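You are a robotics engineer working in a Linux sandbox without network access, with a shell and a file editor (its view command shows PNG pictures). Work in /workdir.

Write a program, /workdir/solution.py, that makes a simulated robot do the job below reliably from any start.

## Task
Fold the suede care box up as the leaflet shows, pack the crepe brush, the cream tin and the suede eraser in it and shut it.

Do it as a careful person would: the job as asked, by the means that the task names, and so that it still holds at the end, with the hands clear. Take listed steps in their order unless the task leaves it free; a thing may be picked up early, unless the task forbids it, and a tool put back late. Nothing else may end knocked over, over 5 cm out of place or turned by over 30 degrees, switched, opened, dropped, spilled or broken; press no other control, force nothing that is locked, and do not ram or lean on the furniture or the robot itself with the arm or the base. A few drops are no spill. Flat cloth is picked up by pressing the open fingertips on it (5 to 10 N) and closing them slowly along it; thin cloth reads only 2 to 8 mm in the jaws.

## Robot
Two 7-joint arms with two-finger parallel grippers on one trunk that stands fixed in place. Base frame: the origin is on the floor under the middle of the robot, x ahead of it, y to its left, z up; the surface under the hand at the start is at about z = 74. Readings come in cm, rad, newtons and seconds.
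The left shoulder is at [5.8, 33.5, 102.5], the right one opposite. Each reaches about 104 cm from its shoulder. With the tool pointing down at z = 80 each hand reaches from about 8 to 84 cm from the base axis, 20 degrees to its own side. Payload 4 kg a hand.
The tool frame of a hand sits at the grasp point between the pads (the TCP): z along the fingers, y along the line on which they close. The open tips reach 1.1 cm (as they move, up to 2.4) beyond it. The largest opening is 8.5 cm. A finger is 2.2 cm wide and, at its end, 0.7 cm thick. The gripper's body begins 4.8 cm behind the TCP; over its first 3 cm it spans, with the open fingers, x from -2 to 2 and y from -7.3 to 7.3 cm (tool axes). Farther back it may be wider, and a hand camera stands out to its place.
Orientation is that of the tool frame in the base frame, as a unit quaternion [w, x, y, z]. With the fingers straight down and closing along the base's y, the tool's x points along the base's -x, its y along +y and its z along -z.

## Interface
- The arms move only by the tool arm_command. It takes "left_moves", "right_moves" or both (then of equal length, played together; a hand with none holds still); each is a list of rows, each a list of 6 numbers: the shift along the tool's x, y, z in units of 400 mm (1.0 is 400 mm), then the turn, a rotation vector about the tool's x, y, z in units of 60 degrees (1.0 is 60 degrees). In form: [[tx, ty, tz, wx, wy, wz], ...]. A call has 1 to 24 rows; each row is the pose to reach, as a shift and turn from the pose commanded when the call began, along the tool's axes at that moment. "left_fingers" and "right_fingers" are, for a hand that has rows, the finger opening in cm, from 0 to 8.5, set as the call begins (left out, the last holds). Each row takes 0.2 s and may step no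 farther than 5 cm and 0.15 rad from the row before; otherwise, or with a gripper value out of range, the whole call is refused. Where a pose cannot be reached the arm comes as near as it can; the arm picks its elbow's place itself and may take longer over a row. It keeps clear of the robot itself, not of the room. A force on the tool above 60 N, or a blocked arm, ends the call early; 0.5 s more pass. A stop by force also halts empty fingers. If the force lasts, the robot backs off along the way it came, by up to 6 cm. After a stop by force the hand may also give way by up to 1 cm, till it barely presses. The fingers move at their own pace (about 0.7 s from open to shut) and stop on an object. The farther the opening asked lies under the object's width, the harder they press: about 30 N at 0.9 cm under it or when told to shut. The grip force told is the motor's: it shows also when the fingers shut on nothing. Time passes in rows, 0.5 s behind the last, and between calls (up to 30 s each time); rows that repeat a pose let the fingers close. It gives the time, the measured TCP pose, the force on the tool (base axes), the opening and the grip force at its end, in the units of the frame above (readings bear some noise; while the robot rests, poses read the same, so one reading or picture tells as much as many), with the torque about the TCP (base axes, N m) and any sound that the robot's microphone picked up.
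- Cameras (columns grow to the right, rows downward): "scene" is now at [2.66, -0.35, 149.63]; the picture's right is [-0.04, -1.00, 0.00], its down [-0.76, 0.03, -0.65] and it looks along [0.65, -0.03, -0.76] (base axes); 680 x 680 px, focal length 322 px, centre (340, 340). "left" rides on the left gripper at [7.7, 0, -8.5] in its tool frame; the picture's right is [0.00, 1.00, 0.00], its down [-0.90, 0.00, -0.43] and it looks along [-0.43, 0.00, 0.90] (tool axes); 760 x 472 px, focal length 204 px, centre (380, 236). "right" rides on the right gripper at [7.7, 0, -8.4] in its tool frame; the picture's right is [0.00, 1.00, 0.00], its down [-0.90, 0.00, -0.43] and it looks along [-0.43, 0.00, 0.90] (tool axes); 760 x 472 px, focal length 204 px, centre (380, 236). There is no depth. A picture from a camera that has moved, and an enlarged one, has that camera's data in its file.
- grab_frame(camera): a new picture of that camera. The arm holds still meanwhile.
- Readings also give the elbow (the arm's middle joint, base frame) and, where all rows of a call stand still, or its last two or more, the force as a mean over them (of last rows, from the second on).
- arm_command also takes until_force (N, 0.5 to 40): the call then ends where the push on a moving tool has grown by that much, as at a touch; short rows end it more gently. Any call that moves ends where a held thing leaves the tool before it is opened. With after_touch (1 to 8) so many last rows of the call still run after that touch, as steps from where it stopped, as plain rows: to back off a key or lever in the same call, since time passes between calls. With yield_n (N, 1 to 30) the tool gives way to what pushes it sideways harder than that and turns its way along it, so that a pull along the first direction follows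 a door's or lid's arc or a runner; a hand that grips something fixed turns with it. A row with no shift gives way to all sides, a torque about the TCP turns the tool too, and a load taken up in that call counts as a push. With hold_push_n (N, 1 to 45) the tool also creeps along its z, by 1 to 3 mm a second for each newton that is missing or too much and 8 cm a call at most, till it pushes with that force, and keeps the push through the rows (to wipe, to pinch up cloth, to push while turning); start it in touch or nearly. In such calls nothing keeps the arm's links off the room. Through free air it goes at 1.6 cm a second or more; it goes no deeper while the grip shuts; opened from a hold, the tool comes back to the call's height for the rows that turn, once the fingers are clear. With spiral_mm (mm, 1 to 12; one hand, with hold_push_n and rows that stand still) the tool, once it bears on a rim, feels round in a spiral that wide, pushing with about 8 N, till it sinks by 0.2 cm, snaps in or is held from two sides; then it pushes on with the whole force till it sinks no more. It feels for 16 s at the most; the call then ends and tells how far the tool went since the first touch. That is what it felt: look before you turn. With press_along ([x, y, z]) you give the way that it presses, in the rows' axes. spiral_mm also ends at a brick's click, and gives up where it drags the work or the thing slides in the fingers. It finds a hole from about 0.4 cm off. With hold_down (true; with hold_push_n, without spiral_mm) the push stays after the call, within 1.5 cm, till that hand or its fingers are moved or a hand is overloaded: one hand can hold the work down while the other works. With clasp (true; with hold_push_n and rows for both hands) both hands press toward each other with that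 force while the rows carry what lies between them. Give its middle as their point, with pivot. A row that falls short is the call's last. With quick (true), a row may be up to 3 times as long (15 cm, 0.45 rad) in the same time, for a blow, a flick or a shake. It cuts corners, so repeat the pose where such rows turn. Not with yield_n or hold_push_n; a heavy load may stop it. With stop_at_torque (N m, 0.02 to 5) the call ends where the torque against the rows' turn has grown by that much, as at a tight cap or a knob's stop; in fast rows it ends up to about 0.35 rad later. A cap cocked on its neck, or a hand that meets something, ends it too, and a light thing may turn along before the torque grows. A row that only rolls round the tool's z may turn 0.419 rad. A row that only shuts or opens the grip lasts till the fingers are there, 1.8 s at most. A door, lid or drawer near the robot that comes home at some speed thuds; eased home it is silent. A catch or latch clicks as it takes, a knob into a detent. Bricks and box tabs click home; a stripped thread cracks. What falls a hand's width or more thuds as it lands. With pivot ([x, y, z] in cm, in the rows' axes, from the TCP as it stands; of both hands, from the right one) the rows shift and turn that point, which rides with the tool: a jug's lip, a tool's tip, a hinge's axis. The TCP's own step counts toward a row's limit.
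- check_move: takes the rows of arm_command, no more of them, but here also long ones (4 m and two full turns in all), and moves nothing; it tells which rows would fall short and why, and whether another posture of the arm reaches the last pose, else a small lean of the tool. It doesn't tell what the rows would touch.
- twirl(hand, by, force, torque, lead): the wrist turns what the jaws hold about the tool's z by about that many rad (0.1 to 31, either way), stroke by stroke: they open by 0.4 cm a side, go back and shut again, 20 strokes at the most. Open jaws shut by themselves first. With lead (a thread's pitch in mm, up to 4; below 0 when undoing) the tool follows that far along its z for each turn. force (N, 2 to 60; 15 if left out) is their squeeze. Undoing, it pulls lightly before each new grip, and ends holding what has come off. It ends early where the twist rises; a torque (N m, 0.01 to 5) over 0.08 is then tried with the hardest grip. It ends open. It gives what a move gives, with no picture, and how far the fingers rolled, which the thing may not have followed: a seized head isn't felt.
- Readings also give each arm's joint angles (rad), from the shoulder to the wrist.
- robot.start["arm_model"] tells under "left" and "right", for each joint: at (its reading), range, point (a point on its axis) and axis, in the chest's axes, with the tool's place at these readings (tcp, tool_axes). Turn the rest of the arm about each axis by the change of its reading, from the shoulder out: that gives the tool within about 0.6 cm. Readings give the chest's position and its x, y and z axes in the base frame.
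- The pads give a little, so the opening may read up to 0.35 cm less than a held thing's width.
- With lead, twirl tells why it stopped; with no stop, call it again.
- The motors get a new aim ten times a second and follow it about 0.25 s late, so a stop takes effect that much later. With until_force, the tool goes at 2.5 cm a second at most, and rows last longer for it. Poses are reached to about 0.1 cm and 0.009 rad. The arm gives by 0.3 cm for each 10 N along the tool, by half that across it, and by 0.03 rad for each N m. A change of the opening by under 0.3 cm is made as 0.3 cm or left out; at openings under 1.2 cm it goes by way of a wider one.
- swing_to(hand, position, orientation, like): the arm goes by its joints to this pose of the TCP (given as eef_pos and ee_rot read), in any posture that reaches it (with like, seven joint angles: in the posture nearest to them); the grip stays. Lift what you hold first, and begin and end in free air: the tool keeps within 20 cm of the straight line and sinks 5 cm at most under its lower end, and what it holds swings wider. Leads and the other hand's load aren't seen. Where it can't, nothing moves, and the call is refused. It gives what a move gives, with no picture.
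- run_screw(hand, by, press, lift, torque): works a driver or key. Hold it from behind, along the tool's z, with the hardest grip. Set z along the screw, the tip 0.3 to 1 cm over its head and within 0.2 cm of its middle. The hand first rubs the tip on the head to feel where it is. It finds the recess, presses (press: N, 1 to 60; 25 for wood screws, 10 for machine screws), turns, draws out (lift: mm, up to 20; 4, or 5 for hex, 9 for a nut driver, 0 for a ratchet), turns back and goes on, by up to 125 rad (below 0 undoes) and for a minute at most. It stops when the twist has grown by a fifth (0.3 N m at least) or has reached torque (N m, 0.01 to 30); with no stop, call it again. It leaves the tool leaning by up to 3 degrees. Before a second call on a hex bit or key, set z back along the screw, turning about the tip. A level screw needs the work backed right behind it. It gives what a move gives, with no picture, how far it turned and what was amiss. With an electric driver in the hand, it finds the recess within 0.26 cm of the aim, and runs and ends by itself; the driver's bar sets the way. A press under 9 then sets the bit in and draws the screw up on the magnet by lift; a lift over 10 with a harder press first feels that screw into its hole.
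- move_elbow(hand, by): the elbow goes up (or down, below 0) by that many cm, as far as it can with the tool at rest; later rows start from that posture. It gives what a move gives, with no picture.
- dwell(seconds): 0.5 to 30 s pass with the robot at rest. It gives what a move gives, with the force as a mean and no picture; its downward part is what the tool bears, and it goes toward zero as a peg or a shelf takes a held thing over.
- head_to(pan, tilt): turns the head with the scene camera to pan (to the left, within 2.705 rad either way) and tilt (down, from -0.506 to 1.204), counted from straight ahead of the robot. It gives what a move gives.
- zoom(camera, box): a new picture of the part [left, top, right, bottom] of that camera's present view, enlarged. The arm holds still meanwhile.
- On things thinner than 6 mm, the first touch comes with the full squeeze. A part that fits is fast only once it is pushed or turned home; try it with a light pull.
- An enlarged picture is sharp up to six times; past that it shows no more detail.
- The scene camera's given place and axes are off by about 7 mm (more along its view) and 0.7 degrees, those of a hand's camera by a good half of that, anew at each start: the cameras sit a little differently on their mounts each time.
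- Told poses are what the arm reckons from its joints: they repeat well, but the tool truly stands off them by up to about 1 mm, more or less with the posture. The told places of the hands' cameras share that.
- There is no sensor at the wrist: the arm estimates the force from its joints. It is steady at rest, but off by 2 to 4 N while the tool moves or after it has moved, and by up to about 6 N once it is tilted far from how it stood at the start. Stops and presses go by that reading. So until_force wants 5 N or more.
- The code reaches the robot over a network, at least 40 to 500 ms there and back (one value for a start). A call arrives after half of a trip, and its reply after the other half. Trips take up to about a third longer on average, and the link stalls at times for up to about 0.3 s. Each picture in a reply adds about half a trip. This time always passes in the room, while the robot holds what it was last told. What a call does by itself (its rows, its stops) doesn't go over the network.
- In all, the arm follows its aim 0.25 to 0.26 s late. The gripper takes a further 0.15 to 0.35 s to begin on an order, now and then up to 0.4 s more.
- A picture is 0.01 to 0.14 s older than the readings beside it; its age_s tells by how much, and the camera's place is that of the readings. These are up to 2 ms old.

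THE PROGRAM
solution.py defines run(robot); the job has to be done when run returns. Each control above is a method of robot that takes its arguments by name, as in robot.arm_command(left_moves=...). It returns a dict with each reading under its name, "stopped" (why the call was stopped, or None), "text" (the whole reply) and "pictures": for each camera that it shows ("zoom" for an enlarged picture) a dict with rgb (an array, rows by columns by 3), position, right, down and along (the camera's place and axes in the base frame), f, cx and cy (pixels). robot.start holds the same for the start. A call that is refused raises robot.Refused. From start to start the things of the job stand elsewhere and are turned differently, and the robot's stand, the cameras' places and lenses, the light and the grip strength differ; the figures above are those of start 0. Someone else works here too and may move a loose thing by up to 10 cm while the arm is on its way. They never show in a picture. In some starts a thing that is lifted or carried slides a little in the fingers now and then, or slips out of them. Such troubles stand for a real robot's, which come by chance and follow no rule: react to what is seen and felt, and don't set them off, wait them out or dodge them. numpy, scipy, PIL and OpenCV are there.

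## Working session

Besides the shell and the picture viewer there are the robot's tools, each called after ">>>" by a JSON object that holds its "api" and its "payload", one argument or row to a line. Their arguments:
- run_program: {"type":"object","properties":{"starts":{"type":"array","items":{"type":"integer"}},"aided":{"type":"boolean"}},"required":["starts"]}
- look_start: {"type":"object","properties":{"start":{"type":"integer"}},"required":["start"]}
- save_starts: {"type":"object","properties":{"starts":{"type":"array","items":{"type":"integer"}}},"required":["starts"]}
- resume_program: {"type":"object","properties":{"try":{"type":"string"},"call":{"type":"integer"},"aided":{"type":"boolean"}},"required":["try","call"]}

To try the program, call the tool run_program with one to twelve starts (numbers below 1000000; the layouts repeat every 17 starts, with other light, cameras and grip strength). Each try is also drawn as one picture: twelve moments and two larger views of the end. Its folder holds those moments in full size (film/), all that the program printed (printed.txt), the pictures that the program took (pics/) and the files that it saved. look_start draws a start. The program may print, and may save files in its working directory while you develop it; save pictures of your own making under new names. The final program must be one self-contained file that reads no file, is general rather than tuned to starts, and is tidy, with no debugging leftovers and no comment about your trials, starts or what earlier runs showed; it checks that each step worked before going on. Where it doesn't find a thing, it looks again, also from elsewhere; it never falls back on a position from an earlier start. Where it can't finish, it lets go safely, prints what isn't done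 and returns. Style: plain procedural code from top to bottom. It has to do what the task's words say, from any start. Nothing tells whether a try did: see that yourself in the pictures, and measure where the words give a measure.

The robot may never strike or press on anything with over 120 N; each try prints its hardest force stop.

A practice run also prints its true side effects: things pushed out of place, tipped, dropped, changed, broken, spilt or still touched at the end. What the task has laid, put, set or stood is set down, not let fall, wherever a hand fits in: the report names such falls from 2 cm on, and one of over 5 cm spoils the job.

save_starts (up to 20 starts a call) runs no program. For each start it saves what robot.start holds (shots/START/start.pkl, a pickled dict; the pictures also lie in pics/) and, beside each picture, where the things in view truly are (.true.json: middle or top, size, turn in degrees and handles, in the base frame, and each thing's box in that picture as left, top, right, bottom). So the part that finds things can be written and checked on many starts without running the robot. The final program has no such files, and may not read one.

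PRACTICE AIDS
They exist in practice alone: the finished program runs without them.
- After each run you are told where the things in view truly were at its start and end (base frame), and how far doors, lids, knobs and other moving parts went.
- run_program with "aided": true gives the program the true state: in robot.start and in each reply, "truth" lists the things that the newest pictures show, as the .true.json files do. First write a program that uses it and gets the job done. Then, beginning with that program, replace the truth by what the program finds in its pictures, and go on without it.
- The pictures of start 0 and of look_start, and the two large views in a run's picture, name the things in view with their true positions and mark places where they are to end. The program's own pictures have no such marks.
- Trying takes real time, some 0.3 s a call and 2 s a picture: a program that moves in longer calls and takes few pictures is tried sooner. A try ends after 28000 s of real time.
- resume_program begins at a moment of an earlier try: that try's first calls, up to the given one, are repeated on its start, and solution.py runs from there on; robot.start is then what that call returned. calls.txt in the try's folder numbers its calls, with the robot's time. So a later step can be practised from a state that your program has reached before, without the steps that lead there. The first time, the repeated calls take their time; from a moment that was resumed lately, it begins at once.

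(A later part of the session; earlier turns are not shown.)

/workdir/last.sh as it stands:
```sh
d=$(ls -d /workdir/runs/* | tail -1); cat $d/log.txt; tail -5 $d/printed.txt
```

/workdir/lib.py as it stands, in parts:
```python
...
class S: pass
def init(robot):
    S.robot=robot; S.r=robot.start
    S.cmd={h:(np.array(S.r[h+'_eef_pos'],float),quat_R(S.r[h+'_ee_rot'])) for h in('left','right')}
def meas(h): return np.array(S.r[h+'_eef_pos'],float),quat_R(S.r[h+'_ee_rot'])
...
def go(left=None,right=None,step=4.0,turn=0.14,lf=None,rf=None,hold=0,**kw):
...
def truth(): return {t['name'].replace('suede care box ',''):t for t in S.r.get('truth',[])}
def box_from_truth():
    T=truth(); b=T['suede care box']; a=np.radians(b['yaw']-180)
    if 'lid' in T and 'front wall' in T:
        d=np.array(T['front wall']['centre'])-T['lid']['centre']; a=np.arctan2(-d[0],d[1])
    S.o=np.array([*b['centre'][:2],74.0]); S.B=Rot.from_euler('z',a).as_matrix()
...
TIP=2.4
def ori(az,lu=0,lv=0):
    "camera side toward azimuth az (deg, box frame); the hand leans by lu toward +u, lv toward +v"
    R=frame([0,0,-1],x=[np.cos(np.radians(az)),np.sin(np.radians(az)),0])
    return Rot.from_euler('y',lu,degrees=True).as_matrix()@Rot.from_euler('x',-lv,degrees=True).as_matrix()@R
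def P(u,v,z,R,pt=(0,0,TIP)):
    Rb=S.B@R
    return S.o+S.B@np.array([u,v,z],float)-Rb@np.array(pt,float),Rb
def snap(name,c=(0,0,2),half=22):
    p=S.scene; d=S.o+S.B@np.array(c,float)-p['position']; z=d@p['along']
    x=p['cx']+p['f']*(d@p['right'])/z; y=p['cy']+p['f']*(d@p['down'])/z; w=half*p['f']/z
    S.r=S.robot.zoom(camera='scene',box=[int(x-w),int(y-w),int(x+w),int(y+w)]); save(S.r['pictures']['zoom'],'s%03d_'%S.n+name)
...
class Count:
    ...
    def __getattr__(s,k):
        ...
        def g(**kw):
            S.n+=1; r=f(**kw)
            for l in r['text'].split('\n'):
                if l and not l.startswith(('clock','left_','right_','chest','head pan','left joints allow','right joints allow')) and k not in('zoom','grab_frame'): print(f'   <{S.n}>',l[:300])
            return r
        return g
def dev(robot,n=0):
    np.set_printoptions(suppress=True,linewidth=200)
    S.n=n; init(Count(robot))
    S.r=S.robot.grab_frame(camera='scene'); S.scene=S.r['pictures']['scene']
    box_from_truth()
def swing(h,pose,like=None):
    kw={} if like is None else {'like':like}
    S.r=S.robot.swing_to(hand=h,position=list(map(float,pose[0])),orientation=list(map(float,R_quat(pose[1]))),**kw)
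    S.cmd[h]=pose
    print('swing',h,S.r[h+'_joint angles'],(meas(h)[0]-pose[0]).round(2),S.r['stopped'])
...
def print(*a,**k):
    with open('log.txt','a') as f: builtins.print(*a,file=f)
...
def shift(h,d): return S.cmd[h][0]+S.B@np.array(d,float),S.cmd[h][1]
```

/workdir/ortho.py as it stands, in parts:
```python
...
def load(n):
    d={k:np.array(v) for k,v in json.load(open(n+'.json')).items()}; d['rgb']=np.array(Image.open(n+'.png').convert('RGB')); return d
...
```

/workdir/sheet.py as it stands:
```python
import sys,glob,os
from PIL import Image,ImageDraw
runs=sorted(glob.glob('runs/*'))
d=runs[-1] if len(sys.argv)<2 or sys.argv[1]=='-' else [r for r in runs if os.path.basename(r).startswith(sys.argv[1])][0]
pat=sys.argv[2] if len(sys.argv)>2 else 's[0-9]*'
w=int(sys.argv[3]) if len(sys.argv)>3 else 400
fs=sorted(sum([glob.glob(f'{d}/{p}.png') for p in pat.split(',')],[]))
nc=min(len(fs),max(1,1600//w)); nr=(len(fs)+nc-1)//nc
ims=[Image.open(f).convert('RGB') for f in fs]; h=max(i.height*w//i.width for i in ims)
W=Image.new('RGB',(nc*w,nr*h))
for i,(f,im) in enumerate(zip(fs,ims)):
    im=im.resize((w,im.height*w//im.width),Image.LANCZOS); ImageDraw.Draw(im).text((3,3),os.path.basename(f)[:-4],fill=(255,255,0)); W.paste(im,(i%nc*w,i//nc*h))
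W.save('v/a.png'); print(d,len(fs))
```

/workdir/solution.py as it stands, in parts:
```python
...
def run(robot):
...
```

```bash
cd /workdir && cat ortho.py; python3 -c "
import json,glob
for s in range(17):
    T={}
    for f in glob.glob(f'shots/{s}/pics/*.true.json'):
        t=json.load(open(f)); t=t if isinstance(t,list) else t.get('things',t)
        for x in t: T[x['name']]=x
    print(s,*[(n[:9],T[n]['centre'][:2],T[n]['yaw']) for n in('suede care box','crepe brush','cream tin','suede eraser') if n in T])
"
```

```text
import numpy as np, json, cv2, glob
from PIL import Image
def load(n):
    d={k:np.array(v) for k,v in json.load(open(n+'.json')).items()}; d['rgb']=np.array(Image.open(n+'.png').convert('RGB')); return d
def proj(p,P):
    d=P-p['position']; z=d@p['along']
    return p['cx']+p['f']*(d@p['right'])/z, p['cy']+p['f']*(d@p['down'])/z
if __name__=='__main__':
    # hinge places, averaged over all layouts
    acc={}
    for s in range(17):
        T={}
        for f in glob.glob(f'shots/{s}/pics/*.true.json'):
            for t in json.load(open(f))['things']: T[t['name']]=t
        b=T['suede care box']; a=np.radians(b['yaw']-180); c=np.array(b['centre'][:2])
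        if 'suede care box lid' in T and 'suede care box wall top' in T:
            d=np.array(T['suede care box wall top']['centre'])-T['suede care box lid']['centre']; a=np.arctan2(-d[0],d[1])
        R=np.array([[np.cos(a),np.sin(a)],[-np.sin(a),np.cos(a)]])
        for n,t in T.items():
            if 'pivot' in t: acc.setdefault(n,[]).append(np.r_[R@(t['pivot'][:2]-c),R@(t['centre'][:2]-c),R@(t.get('handles',[t['centre']])[0][:2]-c)])
    for n,v in acc.items(): print(n,len(v),np.mean(v,0).round(2))
    a=np.radians(1.8); c=np.array([63.0,-13.6,74.3]); k=32
    V,U=np.meshgrid(np.arange(-33,21,1/k),np.arange(-15,15,1/k))
    P=c+U[...,None]*[np.cos(a),np.sin(a),0]+V[...,None]*[-np.sin(a),np.cos(a),0]
    p=load('runs/003_start2/top1'); x,y=proj(p,P)
    im=cv2.remap(p['rgb'],(x-.5).astype('f4'),(y-.5).astype('f4'),cv2.INTER_CUBIC)
    for v in range(-32,21,2):
        cv2.line(im,((v+33)*k,0),((v+33)*k,2000),(0,90,255) if v%10==0 else (120,120,120),1); cv2.putText(im,str(v),((v+33)*k+2,12),0,.45,(0,0,0))
    for u in range(-14,15,2):
        cv2.line(im,(0,(u+15)*k),(3000,(u+15)*k),(0,90,255) if u%10==0 else (120,120,120),1); cv2.putText(im,str(u),(0,(u+15)*k-2),0,.45,(0,0,0))
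    Image.fromarray(im).save('v/a.png')
0 ('suede car', [64.2, -14.8], 179.0) ('crepe bru', [79.6, 18.8], 26.0) ('cream tin', [74.6, 9.2], 177.0) ('suede era', [63.7, 20.9], -138.0)
1 ('suede car', [62.3, -25.4], 178.0) ('crepe bru', [73.0, 2.0], -142.0) ('cream tin', [87.2, 11.2], -35.0) ('suede era', [53.3, -1.1], -130.0)
2 ('suede car', [63.0, -13.6], -178.0) ('crepe bru', [66.3, 24.7], -1.0) ('cream tin', [63.1, 11.5], 102.0) ('suede era', [53.3, 9.9], 9.0)
3 ('suede car', [63.2, -21.4], 168.0) ('crepe bru', [49.4, 13.2], -159.0) ('cream tin', [62.3, 4.0], 90.0) ('suede era', [51.6, 1.5], -59.0)
4 ('suede car', [62.0, -8.6], 157.0) ('crepe bru', [89.0, 11.1], 163.0) ('cream tin', [68.4, 25.2], 178.0) ('suede era', [54.0, 20.5], 46.0)
5 ('suede car', [69.9, -14.6], 148.0) ('crepe bru', [70.3, 25.2], -11.0) ('cream tin', [54.0, 21.1], -64.0) ('suede era', [58.0, 2.9], 80.0)
6 ('suede car', [57.7, -1.5], 167.0) ('crepe bru', [74.9, 19.2], -165.0) ('cream tin', [67.6, 29.5], 36.0) ('suede era', [82.0, -2.2], 172.0)
7 ('suede car', [64.2, -6.2], 165.0) ('crepe bru', [90.8, 24.3], 52.0) ('cream tin', [77.8, 16.7], 68.0) ('suede era', [67.9, 20.6], 151.0)
8 ('suede car', [66.2, -25.7], 166.0) ('crepe bru', [65.3, 2.9], 103.0) ('cream tin', [51.8, 3.8], -150.0) ('suede era', [56.9, 15.4], -91.0)
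9 ('suede car', [61.3, -15.5], -178.0) ('crepe bru', [83.7, 2.4], 105.0) ('cream tin', [69.4, 25.9], 131.0) ('suede era', [53.1, 18.9], -159.0)
10 ('suede car', [64.3, -10.4], 169.0) ('crepe bru', [50.1, 14.1], 157.0) ('cream tin', [64.6, 15.4], 18.0) ('suede era', [55.8, 27.2], 47.0)
11 ('suede car', [64.7, -22.1], -157.0) ('crepe bru', [86.1, 10.1], 164.0) ('cream tin', [67.8, 19.2], 83.0) ('suede era', [62.5, 7.9], -145.0)
12 ('suede car', [64.5, 4.1], 179.0) ('crepe bru', [79.9, 33.8], 84.0) ('cream tin', [71.2, 30.6], 43.0) ('suede era', [62.8, 28.5], -54.0)
13 ('suede car', [57.7, -23.8], -179.0) ('crepe bru', [55.0, 2.6], 91.0) ('cream tin', [82.7, 5.9], -2.0) ('suede era', [64.2, 5.3], -16.0)
14 ('suede car', [65.0, -18.1], 148.0) ('crepe bru', [71.6, 14.4], -38.0) ('cream tin', [81.4, 21.9], 7.0) ('suede era', [53.3, 25.4], 104.0)
15 ('suede car', [64.7, -24.4], 175.0) ('crepe bru', [89.2, 15.2], -110.0) ('cream tin', [65.9, -0.6], 88.0) ('suede era', [60.2, 8.4], -31.0)
16 ('suede car', [65.9, -22.9], -159.0) ('crepe bru', [72.9, 4.4], 167.0) ('cream tin', [66.6, 17.1], 52.0) ('suede era', [57.5, 9.9], 78.0)
```

```bash
cd /workdir && python3 -c "
import pickle
s=pickle.load(open('shots/2/start.pkl','rb'))
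print(s.keys())
for h in('left','right'):
    m=s['arm_model'][h]
    print(m.keys() if isinstance(m,dict) else type(m))
    for k,v in m.items():
        if k=='joints':
            for j in v: print(j)
        else: print(k,v)
print(s['text'][:1500])
for i in range(17):
    s=pickle.load(open(f'shots/{i}/start.pkl','rb')); print(i,s['left_eef_pos'],s['right_eef_pos'],s['left_joint angles'][6],s['right_joint angles'][6],s['head pan, tilt'],s['chest position'],[round(float(p['f']),1) for p in s['pictures'].values()])
"
```

```text
dict_keys(['stopped', 'text', 'clock', 'left_eef_pos', 'left_ee_rot', 'left_contact_force', 'left_moment', 'left_opening', 'left_finger_force', 'left_joint angles', 'left_elbow', 'right_eef_pos', 'right_ee_rot', 'right_contact_force', 'right_moment', 'right_opening', 'right_finger_force', 'right_joint angles', 'right_elbow', 'chest position', 'chest axes', 'head pan, tilt', 'pictures', 'arm_model'])
dict_keys(['at', 'range', 'point', 'axis', 'slides', 'tcp', 'tool_axes'])
at [0.51557, 0.50527, 0.82955, 1.49086, -0.37804, 1.31074, -2.7934]
range [[-3.05433, 3.05433], [-2.19911, 2.19911], [-3.05433, 3.05433], [0.03491, 2.53073], [-3.05433, 3.05433], [-2.04204, 2.04204], [-3.05433, 3.05433]]
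point [[6.0, 33.0, -12.84], [6.27, 33.47, 0.0], [15.44, 29.0, 18.41], [24.45, 23.4, 36.59], [43.53, 29.71, 31.03], [53.16, 33.19, 28.32], [53.18, 33.19, 11.57]]
axis [[0.0, 0.0, -1.0], [0.493, 0.87, 0.0], [0.4212, -0.2387, 0.875], [-0.2287, 0.9056, 0.3571], [0.9085, 0.3304, -0.2559], [-0.3416, 0.9398, 0.0004], [0.0011, 0.0008, -1.0]]
slides [False, False, False, False, False, False, False]
tcp [53.2, 33.2, -2.63]
tool_axes [[-1.0, -0.0005, -0.0011], [-0.0005, 1.0, 0.0008], [0.0011, 0.0008, -1.0]]
dict_keys(['at', 'range', 'point', 'axis', 'slides', 'tcp', 'tool_axes'])
at [-0.37141, 0.59132, -1.04214, 1.51023, 0.51732, 1.33849, 2.42566]
range [[-3.05433, 3.05433], [-2.19911, 2.19911], [-3.05433, 3.05433], [0.03491, 2.53073], [-3.05433, 3.05433], [-2.04204, 2.04204], [-3.05433, 3.05433]]
point [[6.0, -33.0, -12.84], [5.81, -33.5, 0.0], [16.5, -38.35, 17.47], [27.12, -42.14, 35.24], [42.11, -28.36, 30.74], [49.87, -21.57, 28.3], [49.85, -21.56, 11.56]]
axis [[0.0, 0.0, 1.0], [0.363, 0.9318, 0.0], [-0.5195, 0.2023, -0.8302], [-0.4849, 0.7302, 0.4814], [-0.7338, -0.6391, 0.2304], [-0.6568, 0.7541, 0.0001], [0.0001, 0.0, 1.0]]
slides [False, False, False, False, False, False, False]
tcp [49.85, -21.56, -2.65]
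tool_axes [[-1.0, -0.0006, 0.0001], [-0.0006, 1.0, 0.0], [-0.0001, 0.0, -1.0]]
clock: 0.0
left_eef_pos: [53.18, 33.23, 99.85]
left_ee_rot: [0.001, 0.0, 1.0, 0.0]
left_contact_force: [0.0, 0.0, 0.0]
left_moment: [0.0, 0.0, 0.0]
left_opening: 8.53
left_finger_force: 0.1
left_joint angles: [0.515, 0.506, 0.829, 1.491, -0.379, 1.311, -2.793]
left_elbow: [24.4, 23.41, 139.09]
right_eef_pos: [49.85, -21.55, 99.82]
right_ee_rot: [0.0, -0.001, 1.0, 0.0]
right_contact_force: [0.0, 0.0, 0.0]
right_moment: [0.0, 0.0, 0.0]
right_opening: 8.53
right_finger_force: 0.0
right_joint angles: [-0.372, 0.592, -1.042, 1.51, 0.517, 1.339, 2.426]
right_elbow: [27.11, -42.1, 137.69]
chest position: [-0.01, 0.0, 102.47]
chest axes: [[1.0, 0.0004, 0.0], [-0.0004, 1.0, 0.0], [0.0, 0.0, 1.0]]
head pan, tilt: [0.063, 0.894]
0 [49.59, 22.28, 101.2] [52.48, -14.12, 101.56] 2.55 2.473 [-0.042, 0.866] [0.01, -0.0, 102.47] [321.6, 204.1, 204.1]
1 [53.55, 9.18, 98.39] [46.98, -27.33, 101.65] 2.463 2.337 [-0.075, 0.822] [0.01, 0.01, 102.47] [285.7, 204.1, 204.1]
2 [53.18, 33.23, 99.85] [49.85, -21.55, 99.82] -2.793 2.426 [0.063, 0.894] [-0.01, 0.0, 102.47] [261.5, 204.1, 204.1]
3 [45.02, 9.35, 106.8] [55.74, -36.36, 98.71] 2.477 -2.667 [0.045, 0.773] [-0.0, -0.01, 102.47] [303.5, 204.1, 204.1]
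4 [49.64, 22.17, 101.89] [52.01, -15.71, 103.99] 2.347 2.473 [0.038, 0.785] [0.01, 0.01, 102.47] [304.2, 204.1, 204.1]
5 [48.53, 24.29, 104.56] [49.97, -21.4, 103.06] 2.555 2.435 [-0.003, 0.888] [-0.01, -0.0, 102.48] [341.3, 204.1, 204.1]
6 [42.02, 18.87, 106.91] [52.62, -13.5, 97.22] 2.67 2.468 [0.098, 0.766] [-0.0, 0.0, 102.48] [307.1, 204.1, 204.1]
7 [48.16, 25.05, 99.9] [50.84, -19.18, 102.5] 2.51 2.484 [-0.037, 0.984] [0.0, 0.01, 102.47] [278.7, 204.1, 204.1]
8 [52.41, 14.09, 99.65] [47.22, -26.8, 101.33] 2.543 2.33 [-0.157, 0.916] [-0.01, 0.0, 102.48] [279.4, 204.1, 204.1]
9 [49.62, 22.04, 106.34] [51.18, -18.35, 100.44] 2.775 2.478 [0.19, 0.81] [0.01, 0.0, 102.47] [281.9, 204.1, 204.1]
10 [47.45, 26.45, 105.23] [51.11, -18.31, 98.56] 2.62 2.456 [-0.133, 0.873] [-0.01, 0.01, 102.49] [259.7, 204.1, 204.1]
11 [43.44, 15.11, 106.85] [50.12, -20.91, 98.17] 2.485 2.484 [0.07, 0.693] [-0.01, 0.01, 102.51] [281.5, 204.1, 204.1]
12 [45.93, 42.71, 101.86] [44.57, -11.18, 105.66] -2.698 2.438 [0.059, 0.967] [-0.0, 0.0, 102.48] [296.6, 204.1, 204.1]
13 [44.54, 11.49, 103.65] [44.35, -31.38, 105.52] 2.447 2.426 [-0.112, 0.918] [-0.01, -0.01, 102.49] [261.2, 204.1, 204.1]
14 [51.0, 18.71, 97.35] [51.87, -16.16, 103.37] 2.48 2.513 [-0.066, 0.904] [0.02, 0.01, 102.47] [276.6, 204.1, 204.1]
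15 [44.32, 12.28, 105.84] [51.25, -28.82, 102.95] 2.445 2.588 [-0.234, 1.007] [-0.0, -0.01, 102.48] [317.6, 204.1, 204.1]
16 [50.19, 20.77, 98.25] [48.46, -24.62, 101.37] 2.62 2.581 [-0.204, 0.82] [-0.0, 0.01, 102.49] [284.6, 204.1, 204.1]
```

```bash
cd /workdir && python3 - <<'E'
s=open('lib.py').read()
s=s.replace("""            S.n+=1; r=f(**kw)
""","""            dump(); S.n+=1; r=f(**kw)
""")
s=s.replace("""def dev(robot,n=0):
    np.set_printoptions(suppress=True,linewidth=200)
    S.n=n; init(Count(robot))
    S.r=S.robot.grab_frame(camera='scene'); S.scene=S.r['pictures']['scene']
    box_from_truth()
""","""def dump():
    d={k:v for k,v in vars(S).items() if not k.startswith('__') and k not in('robot','r')}
    with open('state.txt','a') as f: f.write(f'{S.n} '+pickle.dumps(d).hex()+'\\n')
def dev(robot):
    np.set_printoptions(suppress=True,linewidth=200)
    S.n=0; init(Count(robot))
    if STATE:
        for k,v in pickle.loads(bytes.fromhex(STATE)).items(): setattr(S,k,v)
    else:
        S.scene={k:v for k,v in S.r['pictures']['scene'].items() if k!='rgb'}
        box_from_truth()
""")
open('lib.py','w').write(s)
E
cat > mk.py <<'E'
"mk.py [RUN CALL] < body"
import sys,glob,textwrap
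st=''
if len(sys.argv)>2:
    d=glob.glob(f'runs/{sys.argv[1]}*')[0]
    st=[l.split()[1] for l in open(d+'/state.txt') if l.split()[0]==sys.argv[2]][-1]
body=textwrap.indent(sys.stdin.read(),'    ')
open('solution.py','w').write(open('lib.py').read()+open('prim.py').read()+f"\nSTATE='{st}'\ndef run(robot):\n    dev(robot)\n{body}\n    dump()\n")
compile(open('solution.py').read(),'s','exec')
E
cat > prim.py <<'E'

def tip_len(o): return np.sqrt(5.715**2-(o/2-0.54)**2)-3.27
def rel(p): return S.B.T@(np.array(p)-S.o)
def at(h,pt):
    p,R=meas(h); return rel(p+R@np.array(pt,float))
def force(h): return S.B.T@np.array(S.r[h+'_contact_force'])
def mv(h,w,f=None,**kw): return go(**{h:w,h[0]+'f':f},**kw)
def rz(a): return Rot.from_euler('z',a,degrees=True).as_matrix()
def hop(h,pose,z=7.5,f=None):
    "over the top to this pose"
    p,R=S.cmd[h]; top=S.o[2]+z+TIP
    if f is not None and p[2]<top: mv(h,[(np.r_[p[:2],top],R)])
    mv(h,[(np.r_[p[:2],max(p[2],top)],R),(np.r_[pose[0][:2],max(top,pose[0][2])],pose[1]),pose],f=f,step=3)
def look(name='',c=(0,-5,2),half=27):
    snap(name,c,half); relocate(); st(name,[])
def relocate():
    T=truth(); b=T['suede care box']; a=np.radians(b['yaw']-180)
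    M={'left side':(8.65,0),'right side':(-8.65,0),'front wall':(0,7.67),'back wall':(0,-7.67)}
    if abs(T.get('back wall',{'now':9})['now'])<5:
        M['lid']=(0,-12.75)
        if abs(T.get('lid',{'now':9})['now'])<5: M['lid flap']=(0,-27.07)
    k=[n for n in M if n in T]; A=np.array([complex(*M[n]) for n in k]); Bc=np.array([complex(*T[n]['pivot'][:2]) for n in k])
    a=np.angle(((Bc-Bc.mean())*np.conj(A-A.mean())).sum()); c=Bc.mean()-A.mean()*np.exp(1j*a)
    old=np.arctan2(S.B[1,0],S.B[0,0]); print('  moved',rel([c.real,c.imag,74])[:2].round(2),'%.1f'%np.degrees(a-old),'now',np.round(c,1),'%.1f'%np.degrees(a))
    S.o=np.array([c.real,c.imag,74.0]); S.B=Rot.from_euler('z',a).as_matrix()
LEAN={'left':ori(90,0,30),'right':ori(-90,0,-30)}
def low_pt(R):
    s=lambda a: 0 if abs(a)<0.02 else -np.sign(a)
    return (1.1*s(R[2,0]),0.45*s(R[2,1]),TIP)
def hold(h,u,v,n=20,R=None,z=7.5):
    R=LEAN[h] if R is None else R
    hop(h,P(u,v,1.2,R,low_pt(R)),z=z,f=0 if S.r[h+'_opening']>0.3 else None)
    f0=force(h)
    mv(h,P(u,v,0.28-n/25,R,low_pt(R)),step=0.5)
    for i in range(4):
        f=force(h)-f0
        if abs(f[2]-n)<3 and np.hypot(f[0],f[1])<2.5: break
        mv(h,shift(h,[0.05*f[0],0.05*f[1],np.clip(0.06*(f[2]-n),-0.8,0.8)]),step=0.5)
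    st('hold',[h])
def unhold(h):
    p,R=meas(h)
    if not mv(h,[(p+[0,0,0.1],S.cmd[h][1]),(p+[0,0,1.0],S.cmd[h][1])],step=0.5): mv(h,(p+[0,0,1.0],S.cmd[h][1]))
def drag(x,y,yaw,n=12):
    hold('left',0,3,n); hold('right',0,-18,n)
    loc={h:(rel(S.cmd[h][0]),S.B.T@S.cmd[h][1]) for h in('left','right')}
    o0=S.o; a0=np.degrees(np.arctan2(S.B[1,0],S.B[0,0])); w={'left':[],'right':[]}
    for t in np.linspace(0.1,1,10):
        S.o=o0+(np.array([x,y,74.])-o0)*t; S.B=rz(a0+(yaw-a0)*t)
        for h in w: w[h].append((S.o+S.B@loc[h][0],S.B@loc[h][1]))
    go(**w,step=1); st('dragged')
    unhold('right'); unhold('left')
def wait(s): S.r=S.robot.dwell(seconds=s)
def lift_edge(h,hinge,out,r,R,d=1.3,to=50,z=7.5,log=None):
    hinge=np.array(hinge,float); out=np.array(out,float)
    pt=(-1.1*np.sign(R[:2,0]@out),0,TIP)
    W=lambda a,z: P(*(hinge+a*out),z,R,pt)
    hop(h,W(r+1.0,1.2),z=z,f=0 if S.r[h+'_opening']>0.3 else None)
    mv(h,[W(r+0.9,-0.06),W(r,-0.06),W(r-d,0.05)],step=0.4); st('pushed',[h])
    arc=[W((r-d)*np.cos(t),0.05+(r-d)*np.sin(t)+min(3*t,0.4)) for t in np.radians(np.linspace(0,to,13)[1:])]
    for i in range(0,12,log or 12):
        mv(h,arc[i:i+(log or 12)],step=0.5); st('lifted',[h])
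def behind(hinge,out,r,R,a,lap=1.3):
    "pose with the finger's narrow face behind a panel at angle a"
    hinge=np.array(hinge,float); out=np.array(out,float); t=np.radians(a)
    pt=(-1.1*np.sign(R[:2,0]@out),0,TIP)
    if a<90: e,z=r*np.cos(t)+0.14,r*np.sin(t)+0.14-lap
    else: e,z=(r-lap)*np.cos(t)+0.14*np.sin(t),0.14+(r-lap)*np.sin(t)-0.14*np.cos(t)
    return P(*(hinge+e*out),z,R,pt)
def side(s,dwell=30):
    h='right'
    hold('left',-3*s,0,30)
    lift_edge(h,(8.65*s,0),(s,0),5.12,ori(0))
    w=[behind((8.65*s,np.interp(a,[55,85],[0,-3])),(s,0),5.12,ori(0,0,np.interp(a,[55,100],[0,-15])),a,np.interp(a,[50,80],[0.4,1.3])) for a in np.linspace(58,140,12)]
    mv(h,w,step=1); st('folded',[h]); wait(dwell)
    mv(h,[behind((8.65*s,-3),(s,0),5.12,ori(0,0,-15),a) for a in(120,100,80,55)],step=1.5); st('let go',[])
def ear(h,su,sv,to=135,z=3.2,rho=4.3,dwell=5):
    R=LEAN[h]; hinge=np.array([8.65*su,7.32*sv])
    def W(a):
        t=np.radians(a); d=np.array([-su*np.sin(t),sv*np.cos(t)]); n=np.array([su*np.cos(t),sv*np.sin(t)])
        return P(*(hinge+d*rho+n*(0.14+0.6*abs(n[0])+0.95*abs(n[1]))),z,R)
    hop(h,W(-25))
    mv(h,[W(a) for a in np.linspace(-10,to,14)],step=1.5); st(f'ear {to}',[h]); wait(dwell)
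    mv(h,[W(a) for a in np.linspace(to,60,4)],step=1.5); st('let go',[])
E
python3 mk.py <<'E'
swing('left',P(0,14,20,LEAN['left']),[-0.04,0.51,-0.6,1.49,0.19,1.18,-1.89])
swing('right',P(-3,-18,20,LEAN['right']),[-0.04,0.51,-0.6,1.49,0.19,1.18,-1.89])
look('start')
drag(57,-19,0)
look('dragged')
side(-1); unhold('left'); look('near')
side(1); unhold('left'); look('far')
hold('left',0,2,15)
ear('right',1,-1); ear('right',-1,-1); unhold('left'); look('back ears')
hop('left',P(0,10,8,LEAN['left']))
hold('right',0,-2,15)
ear('left',1,1); ear('left',-1,1); unhold('right'); look('front ears')
E
```

```text
(no output)
```

>>> {"api": "run_program", "payload": {
  "starts": [2],
  "aided": true
}}

```text
start 2: the program crashed; ended at 16 s after 3 calls; force stops 0; side effects: none; picture: runs/020_start2/film.png
truly, at the start (base frame, cm): suede care box middle [63.0, -13.6, 74.1], turned -178.0 degrees; crepe brush middle [66.3, 24.7, 75.3], turned -1.0 degrees; suede care box inside top [63.0, -13.8, 74.3], turned -178.0 degrees; cream tin middle [63.1, 11.5, 75.1], turned 102.0 degrees; suede eraser middle [53.3, 9.9, 74.9], turned 9.0 degrees; suede care box right back ear middle [52.1, -24.1, 74.1], turned to 0.0 degrees (shut 90.0, open 0.0); suede care box right side middle [51.8, -14.0, 74.1], turned to -0.0 degrees (shut 90.0, open 0.0); suede care box right lid wing middle [53.4, -34.2, 74.1], turned to 0.0 degrees (shut 90.0, open 0.0); suede care box back wall middle [63.3, -23.9, 74.1], turned to -0.0 degrees (shut 90.0, open 0.0); suede care box right front ear middle [51.5, -3.7, 74.1], turned to -0.0 degrees (shut 90.0, open 0.0); suede care box lid middle [63.6, -33.6, 74.1], turned to 0.0 degrees (shut 90.0, open 0.0); suede care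 box front wall middle [62.7, -3.4, 74.1], turned to -0.0 degrees (shut 90.0, open 0.0); suede care box wall top middle [62.6, -0.5, 74.1], turned to -0.0 degrees (shut 90.0, open 0.0); suede care box left back ear middle [74.5, -23.5, 74.1], turned to 0.0 degrees (shut 90.0, open 0.0); suede care box lid flap middle [63.8, -42.8, 74.1], turned to 0.0 degrees (shut 90.0, open 0.0); suede care box left side middle [74.2, -13.3, 74.1], turned to -0.0 degrees (shut 90.0, open 0.0)
truly, at the end (base frame, cm): suede care box middle [63.0, -13.6, 74.1], turned -178.0 degrees; crepe brush middle [66.3, 24.7, 75.3], turned -1.0 degrees; suede care box inside top [63.0, -13.8, 74.3], turned -178.0 degrees; cream tin middle [63.1, 11.5, 75.1], turned 102.0 degrees; suede eraser middle [53.3, 9.9, 74.9], turned 9.0 degrees; suede care box inner wall middle [62.5, 2.3, 74.1], turned to -0.0 degrees (shut 90.0, open 0.0); suede care box wall top middle [62.6, -0.5, 74.1], turned to -0.0 degrees (shut 90.0, open 0.0); suede care box lid middle [63.6, -33.6, 74.1], turned to 0.0 degrees (shut 90.0, open 0.0); suede care box front wall middle [62.7, -3.4, 74.1], turned to -0.0 degrees (shut 90.0, open 0.0); suede care box right lid wing middle [53.4, -34.2, 74.1], turned to 0.0 degrees (shut 90.0, open 0.0); suede care box back wall middle [63.3, -23.9, 74.1], turned to -0.0 degrees (shut 90.0, open 0.0); suede care box lid flap middle [63.8, -42.8, 74.1], turned to 0.0 degrees (shut 90.0, open 0.0); suede care box right back ear middle [52.1, -24.1, 74.1], turned to 0.0 degrees (shut 90.0, open 0.0); suede care box left front ear middle [73.9, -3.1, 74.1], turned to -0.0 degrees (shut 90.0, open 0.0); suede care box right front ear middle [51.5, -3.7, 74.1], turned to -0.0 degrees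 (shut 90.0, open 0.0); suede care box left lid wing middle [73.7, -33.6, 74.1], turned to 0.0 degrees (shut 90.0, open 0.0)
truly, parts that move: suede care box right back ear turns from 90 (shut) to 0 (open) degrees: 0 at the start, 0 to 0 on the way, 0 at the end; suede care box right side turns from 90 (shut) to 0 (open) degrees: -0 at the start, -0 to -0 on the way, -0 at the end; suede care box right lid wing turns from 90 (shut) to 0 (open) degrees: 0 at the start, 0 to 0 on the way, 0 at the end; suede care box back wall turns from 90 (shut) to 0 (open) degrees: -0 at the start, -0 to -0 on the way, -0 at the end; suede care box right front ear turns from 90 (shut) to 0 (open) degrees: -0 at the start, -0 to -0 on the way, -0 at the end; suede care box lid turns from 90 (shut) to 0 (open) degrees: 0 at the start, 0 to 0 on the way, 0 at the end; suede care box front wall turns from 90 (shut) to 0 (open) degrees: -0 at the start, -0 to -0 on the way, -0 at the end; suede care box wall top turns from 90 (shut) to 0 (open) degrees: -0 at the start, -0 to -0 on the way, -0 at the end
Traceback (most recent call last):
  File "solution.py", line 209, in run
    drag(57,-19,0)
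    ~~~~^^^^^^^^^^
  File "solution.py", line 162, in drag
    hold('left',0,3,n); hold('right',0,-18,n)
    ~~~~^^^^^^^^^^^^^^
  File "solution.py", line 150, in hold
    hop(h,P(u,v,1.2,R,low_pt(R)),z=z,f=0 if S.r[h+'_opening']>0.3 else None)
                                            ~~~^^^^^^^^^^^^^^
KeyError: 'left_opening'
```

```bash
cd /workdir && sh last.sh | cut -c1-220; python3 sheet.py - 's[0-9]*' 500
```

```text
swing left [0.033, 0.806, -0.51, 1.148, -0.141, 1.042, -1.904] [0.02 0.01 0.05] None
swing right [-0.545, 0.791, -0.559, 1.199, -0.136, 1.316, -1.382] [0.02 0.03 0.01] None
  moved [-0.04 -0.05] 0.1 now (63-13.7j) 1.8
[3] start:  | box [0.  0.  0.1] -178.0 t0
    ~~~~^^^^^^^^^^^^^^
  File "solution.py", line 150, in hold
    hop(h,P(u,v,1.2,R,low_pt(R)),z=z,f=0 if S.r[h+'_opening']>0.3 else None)
                                            ~~~^^^^^^^^^^^^^^
KeyError: 'left_opening'
runs/020_start2 1
```

```bash
cd /workdir && sed -i "s/^            return r$/            return {**S.r,**r}/" lib.py solution.py && sed -i "s/k not in('robot','r')}/k not in('robot','r')}; d['r0']={k:v for k,v in S.r.items() if k not in('pictures','text','arm_model','truth')}/; s/setattr(S,k,v)$/setattr(S,k,v)\n        S.r={**S.r0,**S.r}/" lib.py solution.py && grep -n "r0" solution.py
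```

```text
96:    d={k:v for k,v in vars(S).items() if not k.startswith('__') and k not in('robot','r')}; d['r0']={k:v for k,v in S.r.items() if k not in('pictures','text','arm_model','truth')}
103:        S.r={**S.r0,**S.r}
```

>>> {"api": "run_program", "payload": {
  "starts": [2],
  "aided": true
}}

```text
start 2: the program ran to its end; ended at 216 s after 68 calls; force stops 0; side effects: none; picture: runs/021_start2/film.png
truly, at the start (base frame, cm): suede care box middle [63.0, -13.6, 74.1], turned -178.0 degrees; crepe brush middle [66.3, 24.7, 75.3], turned -1.0 degrees; suede care box inside top [63.0, -13.8, 74.3], turned -178.0 degrees; cream tin middle [63.1, 11.5, 75.1], turned 102.0 degrees; suede eraser middle [53.3, 9.9, 74.9], turned 9.0 degrees; suede care box right back ear middle [52.1, -24.1, 74.1], turned to 0.0 degrees (shut 90.0, open 0.0); suede care box right side middle [51.8, -14.0, 74.1], turned to -0.0 degrees (shut 90.0, open 0.0); suede care box right lid wing middle [53.4, -34.2, 74.1], turned to 0.0 degrees (shut 90.0, open 0.0); suede care box back wall middle [63.3, -23.9, 74.1], turned to -0.0 degrees (shut 90.0, open 0.0); suede care box right front ear middle [51.5, -3.7, 74.1], turned to -0.0 degrees (shut 90.0, open 0.0); suede care box lid middle [63.6, -33.6, 74.1], turned to 0.0 degrees (shut 90.0, open 0.0); suede care box front wall middle [62.7, -3.4, 74.1], turned to -0.0 degrees (shut 90.0, open 0.0); suede care box wall top middle [62.6, -0.5, 74.1], turned to -0.0 degrees (shut 90.0, open 0.0); suede care box left back ear middle [74.5, -23.5, 74.1], turned to 0.0 degrees (shut 90.0, open 0.0); suede care box lid flap middle [63.8, -42.8, 74.1], turned to 0.0 degrees (shut 90.0, open 0.0);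 suede care box left side middle [74.2, -13.3, 74.1], turned to -0.0 degrees (shut 90.0, open 0.0)
truly, at the end (base frame, cm): suede care box middle [58.5, -18.3, 74.2], turned 180.0 degrees; crepe brush middle [66.3, 24.7, 75.3], turned -1.0 degrees; suede care box inside top [58.5, -18.5, 74.3], turned 180.0 degrees; cream tin middle [63.1, 11.5, 75.1], turned 102.0 degrees; suede eraser middle [53.3, 9.9, 74.9], turned 9.0 degrees; suede care box wall top middle [58.6, -5.2, 74.2], turned to -0.0 degrees (shut 90.0, open 0.0); suede care box front wall middle [58.5, -8.1, 74.2], turned to 0.0 degrees (shut 90.0, open 0.0); suede care box right front ear middle [47.3, -8.0, 74.2], turned to 0.0 degrees (shut 90.0, open 0.0); suede care box back wall middle [58.4, -28.5, 74.1], turned to -0.0 degrees (shut 90.0, open 0.0); suede care box inner wall middle [58.6, -2.3, 74.2], turned to -0.0 degrees (shut 90.0, open 0.0); suede care box left side middle [69.7, -18.4, 74.3], turned to 2.4 degrees (shut 90.0, open 0.0); suede care box right side middle [47.2, -18.2, 74.2], turned to 0.0 degrees (shut 90.0, open 0.0); suede care box left back ear middle [69.6, -28.6, 74.3], turned to 0.0 degrees (shut 90.0, open 0.0); suede care box right back ear middle [47.2, -28.4, 74.2], turned to 0.0 degrees (shut 90.0, open 0.0); suede care box left front ear middle [69.7, -8.1, 74.3], turned to 0.0 degrees (shut 90.0, open 0.0); suede care box lid middle [58.3, -38.2, 74.1], turned to 0.0 degrees (shut 90.0, open 0.0)
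truly, parts that move: suede care box right back ear turns from 90 (shut) to 0 (open) degrees: 0 at the start, 0 to 0.1 on the way, 0 at the end; suede care box right side turns from 90 (shut) to 0 (open) degrees: -0 at the start, -0 to -0 on the way, 0 at the end; suede care box right lid wing turns from 90 (shut) to 0 (open) degrees: 0 at the start, 0 to 0 on the way, 0 at the end; suede care box back wall turns from 90 (shut) to 0 (open) degrees: -0 at the start, -0 to -0 on the way, -0 at the end; suede care box right front ear turns from 90 (shut) to 0 (open) degrees: -0 at the start, -0 to -0 on the way, 0 at the end; suede care box lid turns from 90 (shut) to 0 (open) degrees: 0 at the start, 0 to 0 on the way, 0 at the end; suede care box front wall turns from 90 (shut) to 0 (open) degrees: -0 at the start, -0 to -0 on the way, 0 at the end; suede care box wall top turns from 90 (shut) to 0 (open) degrees: -0 at the start, -0 to -0 on the way, -0 at the end
```

```bash
cd /workdir && sh last.sh | cut -c1-220; python3 sheet.py - 's[0-9]*' 500
```

```text
swing left [0.033, 0.806, -0.51, 1.148, -0.141, 1.042, -1.904] [0.02 0.01 0.05] None
swing right [-0.545, 0.791, -0.559, 1.199, -0.136, 1.316, -1.382] [0.02 0.03 0.01] None
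  moved [-0.04 -0.05] 0.1 now (63-13.7j) 1.8
[3] start:  | box [0.  0.  0.1] -178.0 t0
[7] hold:  | box [0.  0.  0.1] -178.0 t0 | l [-0.    2.01  0.8 ] F[-0. -0.  9.] o0.0
[10] hold:  | box [ 0.  -0.1  0.1] -178.0 t0 | r [ -0.06 -17.02   0.8 ] F[-2. -2. 13.] o0.0
[11] dragged:  | box [1.3 0.8 0.1] 179.0 t0 | l [0.5  2.41 0.79] F[5. 5. 8.] o0.0 | r [  0.33 -16.86   0.81] F[ 4.  1. 10.] o0.0
  moved [1.25 0.77] -0.5 now (58.2-18.2j) -0.5
[14] dragged:  | box [-0.   0.   0.2] 179.0 t0
[19] hold:  | box [ 0.2 -0.1  0.1] 179.0 t0 | l [ 3.12 -1.05  0.81] F[-0.  1. 26.] o0.0
[21] pushed:  | box [ 0.4 -0.1  0.1] 180.0 t0 | r [-14.51   0.05  -0.01] F[-14.  -1.   6.] o0.0
[22] lifted:  | box [ 0.5 -0.1  0.1] 180.0 t0 | r [-12.26   0.01   3.44] F[ 1. -0. -1.] o0.0
[23] folded:  | box [ 0.5 -0.1  0.1] 180.0 t0 | r [-6.94 -2.94  2.73] F[ 2. -1. -2.] o0.0
[25] let go:  | box [ 0.5 -0.1  0.1] 180.0 t0
  moved [ 0.4  -0.02] 0.2 now (58.6-18.2j) -0.4
[27] near:  | box [-0.  -0.1  0.2] 180.0 t0
[32] hold:  | box [ 0.1 -0.   0.1] 180.0 t0 | l [-2.96 -1.02  0.78] F[-1. -0. 28.] o0.0
[34] pushed: Sf=4.0 | box [-0.2 -0.1  0.1] 179.0 t0 | r [14.52 -0.13  0.41] F[17.  0. -0.] o0.0
[35] lifted: Sf=2.4 | box [-0.2 -0.1  0.1] 179.0 t0 | r [12.23  0.03  3.32] F[ 0. -1.  1.] o0.0
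[36] folded: Sf=2.4 | box [-0.2 -0.1  0.1] 179.0 t0 | r [ 6.98 -3.03  2.69] F[ 1. -2.  1.] o0.0
[38] let go: Sf=2.4 | box [-0.2 -0.2  0.1] 180.0 t0
  moved [-0.2  -0.08] -0.2 now (58.4-18.3j) -0.5
[40] far: Sf=2.4 | box [-0.1  0.   0.2] 180.0 t0
[43] hold: Sf=2.4 | box [-0.1  0.   0.1] 180.0 t0 | l [0.06 0.99 0.8 ] F[ 0. -0. 11.] o0.0
[45] ear 135: Sf=2.4 | box [-0.1  0.   0.1] 180.0 t0 | r [ 4.75 -5.16  3.09] F[ 3. -3.  1.] o0.0
[47] let go: Sf=2.4 | box [-0.1  0.   0.1] 180.0 t0
[49] ear 135: Sf=2.4 | box [-0.1  0.   0.1] 180.0 t0 | r [-4.74 -5.13  3.18] F[ 1. -1.  0.] o0.0
[51] let go: Sf=2.4 | box [-0.1  0.   0.1] 180.0 t0
  moved [-0.01 -0.03] 0.1 now (58.4-18.4j) -0.5
[53] back ears: Sf=2.4 | box [-0.   0.   0.2] 180.0 t0
[58] hold: Sf=2.4 | box [0.1 0.1 0.1] 180.0 t0 | r [ 0.08 -1.08  0.79] F[ 2. -2. 14.] o0.0
[60] ear 135: Sf=2.4 | box [0.1 0.1 0.1] 180.0 t0 | l [4.67 5.19 3.24] F[-0. -1. -3.] o0.0
[62] let go: Sf=2.4 | box [0.1 0.1 0.1] 180.0 t0
[64] ear 135: Sf=2.4 | box [0.1 0.1 0.1] 180.0 t0 | l [-4.69  5.17  3.19] F[ 2. -2. -0.] o0.0
[66] let go: Sf=2.4 | box [0.1 0.1 0.1] 180.0 t0
  moved [0.02 0.04] 0.0 now (58.5-18.3j) -0.4
[68] front ears: Sf=2.4 | box [0.  0.  0.2] 180.0 t0
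runs/021_start2 6
```

```bash
cd /workdir && cat >> prim.py <<'E'
def diag(h,name,out,pt,tag=''):
    out=np.array([*out,0.]); e=at(h,pt); T=truth()[name]; t=np.radians(T['now'])
    a=(e-rel(T['pivot']))@out; z=e[2]-0.14; f=force(h); fo=f@out
    print('  ',tag,T['now'],'z %.2f rad %.2f perp %.2f'%(e[2],a*np.cos(t)+z*np.sin(t),-a*np.sin(t)+z*np.cos(t)),'N %.1f T %.1f'%(fo*np.cos(t)+f[2]*np.sin(t),fo*np.sin(t)-f[2]*np.cos(t)),'pitch %.1f'%np.degrees(S.B.T@meas(h)[1][:,2]@out))
    return T['now']
E
python3 mk.py 021 21 <<'E'
h='right'; r=5.12; pt=(1.1,0,TIP)
W=lambda a,z: P(-8.65-a,0,z,ori(0),pt)
for d in(1.3,2.0):
    if d>1.3:
        hop(h,W(r+0.3,1.2),z=1.5); mv(h,[W(r+0.2,-0.06),W(r-.4,-0.06),W(r-d,0.05)],step=0.4)
    diag(h,'right side',(-1,0),pt,'start')
    for t in np.radians(np.linspace(0,50,13)[1:]):
        mv(h,W((r-d)*np.cos(t),0.05+(r-d)*np.sin(t)+min(3*t,0.4)),step=0.5)
        a=diag(h,'right side',(-1,0),pt)
        if t>0.15 and a<1: break
    if a>10: break
E
```

```text
(no output)
```

>>> {"api": "resume_program", "payload": {
  "try": "021_start2",
  "call": 21,
  "aided": true
}}

```text
start 2: the program ran to its end; ended at 60 s after 12 calls; force stops 0; side effects: care box is still touched; picture: runs/022_start2/film.png
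truly, at the start (base frame, cm): suede care box middle [63.0, -13.6, 74.1], turned -178.0 degrees; crepe brush middle [66.3, 24.7, 75.3], turned -1.0 degrees; suede care box inside top [63.0, -13.8, 74.3], turned -178.0 degrees; cream tin middle [63.1, 11.5, 75.1], turned 102.0 degrees; suede eraser middle [53.3, 9.9, 74.9], turned 9.0 degrees; suede care box right back ear middle [52.1, -24.1, 74.1], turned to 0.0 degrees (shut 90.0, open 0.0); suede care box right side middle [51.8, -14.0, 74.1], turned to -0.0 degrees (shut 90.0, open 0.0); suede care box right lid wing middle [53.4, -34.2, 74.1], turned to 0.0 degrees (shut 90.0, open 0.0); suede care box back wall middle [63.3, -23.9, 74.1], turned to -0.0 degrees (shut 90.0, open 0.0); suede care box right front ear middle [51.5, -3.7, 74.1], turned to -0.0 degrees (shut 90.0, open 0.0); suede care box lid middle [63.6, -33.6, 74.1], turned to 0.0 degrees (shut 90.0, open 0.0); suede care box front wall middle [62.7, -3.4, 74.1], turned to -0.0 degrees (shut 90.0, open 0.0); suede care box wall top middle [62.6, -0.5, 74.1], turned to -0.0 degrees (shut 90.0, open 0.0); suede care box left back ear middle [74.5, -23.5, 74.1], turned to 0.0 degrees (shut 90.0, open 0.0); suede care box lid flap middle [63.8, -42.8, 74.1], turned to 0.0 degrees (shut 90.0, open 0.0); suede care box left side middle [74.2, -13.3, 74.1], turned to -0.0 degrees (shut 90.0, open 0.0)
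truly, at the end (base frame, cm): suede care box middle [59.2, -18.3, 74.1], turned 180.0 degrees; crepe brush middle [66.3, 24.7, 75.3], turned -1.0 degrees; suede care box inside top [59.2, -18.4, 74.3], turned 180.0 degrees; cream tin middle [63.1, 11.5, 75.1], turned 102.0 degrees; suede eraser middle [53.3, 9.9, 74.9], turned 9.0 degrees; suede care box right side middle [48.0, -18.3, 74.1], turned to 0.0 degrees (shut 90.0, open 0.0); suede care box left side middle [70.4, -18.3, 74.2], turned to 0.0 degrees (shut 90.0, open 0.0); suede care box front wall middle [59.2, -8.0, 74.2], turned to 0.0 degrees (shut 90.0, open 0.0); suede care box right front ear middle [48.0, -8.0, 74.2], turned to 0.0 degrees (shut 90.0, open 0.0); suede care box right back ear middle [48.0, -28.4, 74.2], turned to 0.0 degrees (shut 90.0, open 0.0); suede care box back wall middle [59.2, -28.5, 74.2], turned to 0.0 degrees (shut 90.0, open 0.0); suede care box wall top middle [59.2, -5.1, 74.2], turned to -0.0 degrees (shut 90.0, open 0.0); suede care box left front ear middle [70.4, -8.0, 74.2], turned to 0.0 degrees (shut 90.0, open 0.0); suede care box left back ear middle [70.4, -28.4, 74.2], turned to 0.0 degrees (shut 90.0, open 0.0); suede care box inner wall middle [59.2, -2.3, 74.2], turned to -0.0 degrees (shut 90.0, open 0.0); suede care box lid middle [59.2, -38.2, 74.2], turned to -0.0 degrees (shut 90.0, open 0.0)
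truly, parts that move: suede care box right back ear turns from 90 (shut) to 0 (open) degrees: 0 at the start, 0 to 0 on the way, 0 at the end; suede care box right side turns from 90 (shut) to 0 (open) degrees: -0 at the start, -0 to 13.8 on the way, 0 at the end; suede care box right lid wing turns from 90 (shut) to 0 (open) degrees: 0 at the start, 0 to 0 on the way, 0 at the end; suede care box back wall turns from 90 (shut) to 0 (open) degrees: -0 at the start, -0 to -0 on the way, 0 at the end; suede care box right front ear turns from 90 (shut) to 0 (open) degrees: -0 at the start, -0 to -0 on the way, 0 at the end; suede care box lid turns from 90 (shut) to 0 (open) degrees: 0 at the start, 0 to 0 on the way, -0 at the end; suede care box front wall turns from 90 (shut) to 0 (open) degrees: -0 at the start, -0 to -0 on the way, 0 at the end; suede care box wall top turns from 90 (shut) to 0 (open) degrees: -0 at the start, -0 to -0 on the way, -0 at the end
```

```bash
cd /workdir && sh last.sh | cut -c1-220; python3 sheet.py 021 's014*' 800
```

```text
   start -0.0 z -0.02 rad 5.08 perp -0.16 N 13.7 T -6.2 pitch 1.3
    3.4 z 0.31 rad 5.14 perp -0.14 N 7.9 T -0.3 pitch 1.3
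    8.2 z 0.73 rad 5.11 perp -0.14 N 9.6 T 3.5 pitch 1.3
    11.3 z 1.01 rad 5.11 perp -0.14 N 9.2 T 2.9 pitch 1.3
    0.0 z 1.53 rad 4.21 perp 1.39 N 0.9 T 1.7 pitch 0.5
   start -0.0 z 0.02 rad 5.07 perp -0.12 N 16.9 T -4.4 pitch 1.3
    1.7 z 0.14 rad 5.03 perp -0.15 N 14.8 T 0.2 pitch 1.5
    6.4 z 0.55 rad 5.09 perp -0.15 N 13.1 T 2.5 pitch 1.4
    8.9 z 0.78 rad 5.08 perp -0.14 N 16.0 T 3.1 pitch 1.4
    11.4 z 1.00 rad 5.07 perp -0.14 N 15.7 T 3.9 pitch 1.5
    13.8 z 1.21 rad 5.08 perp -0.14 N 13.9 T 5.3 pitch 1.5
    0.0 z 1.84 rad 3.84 perp 1.70 N 0.2 T -0.3 pitch 0.2
runs/021_start2 1
```

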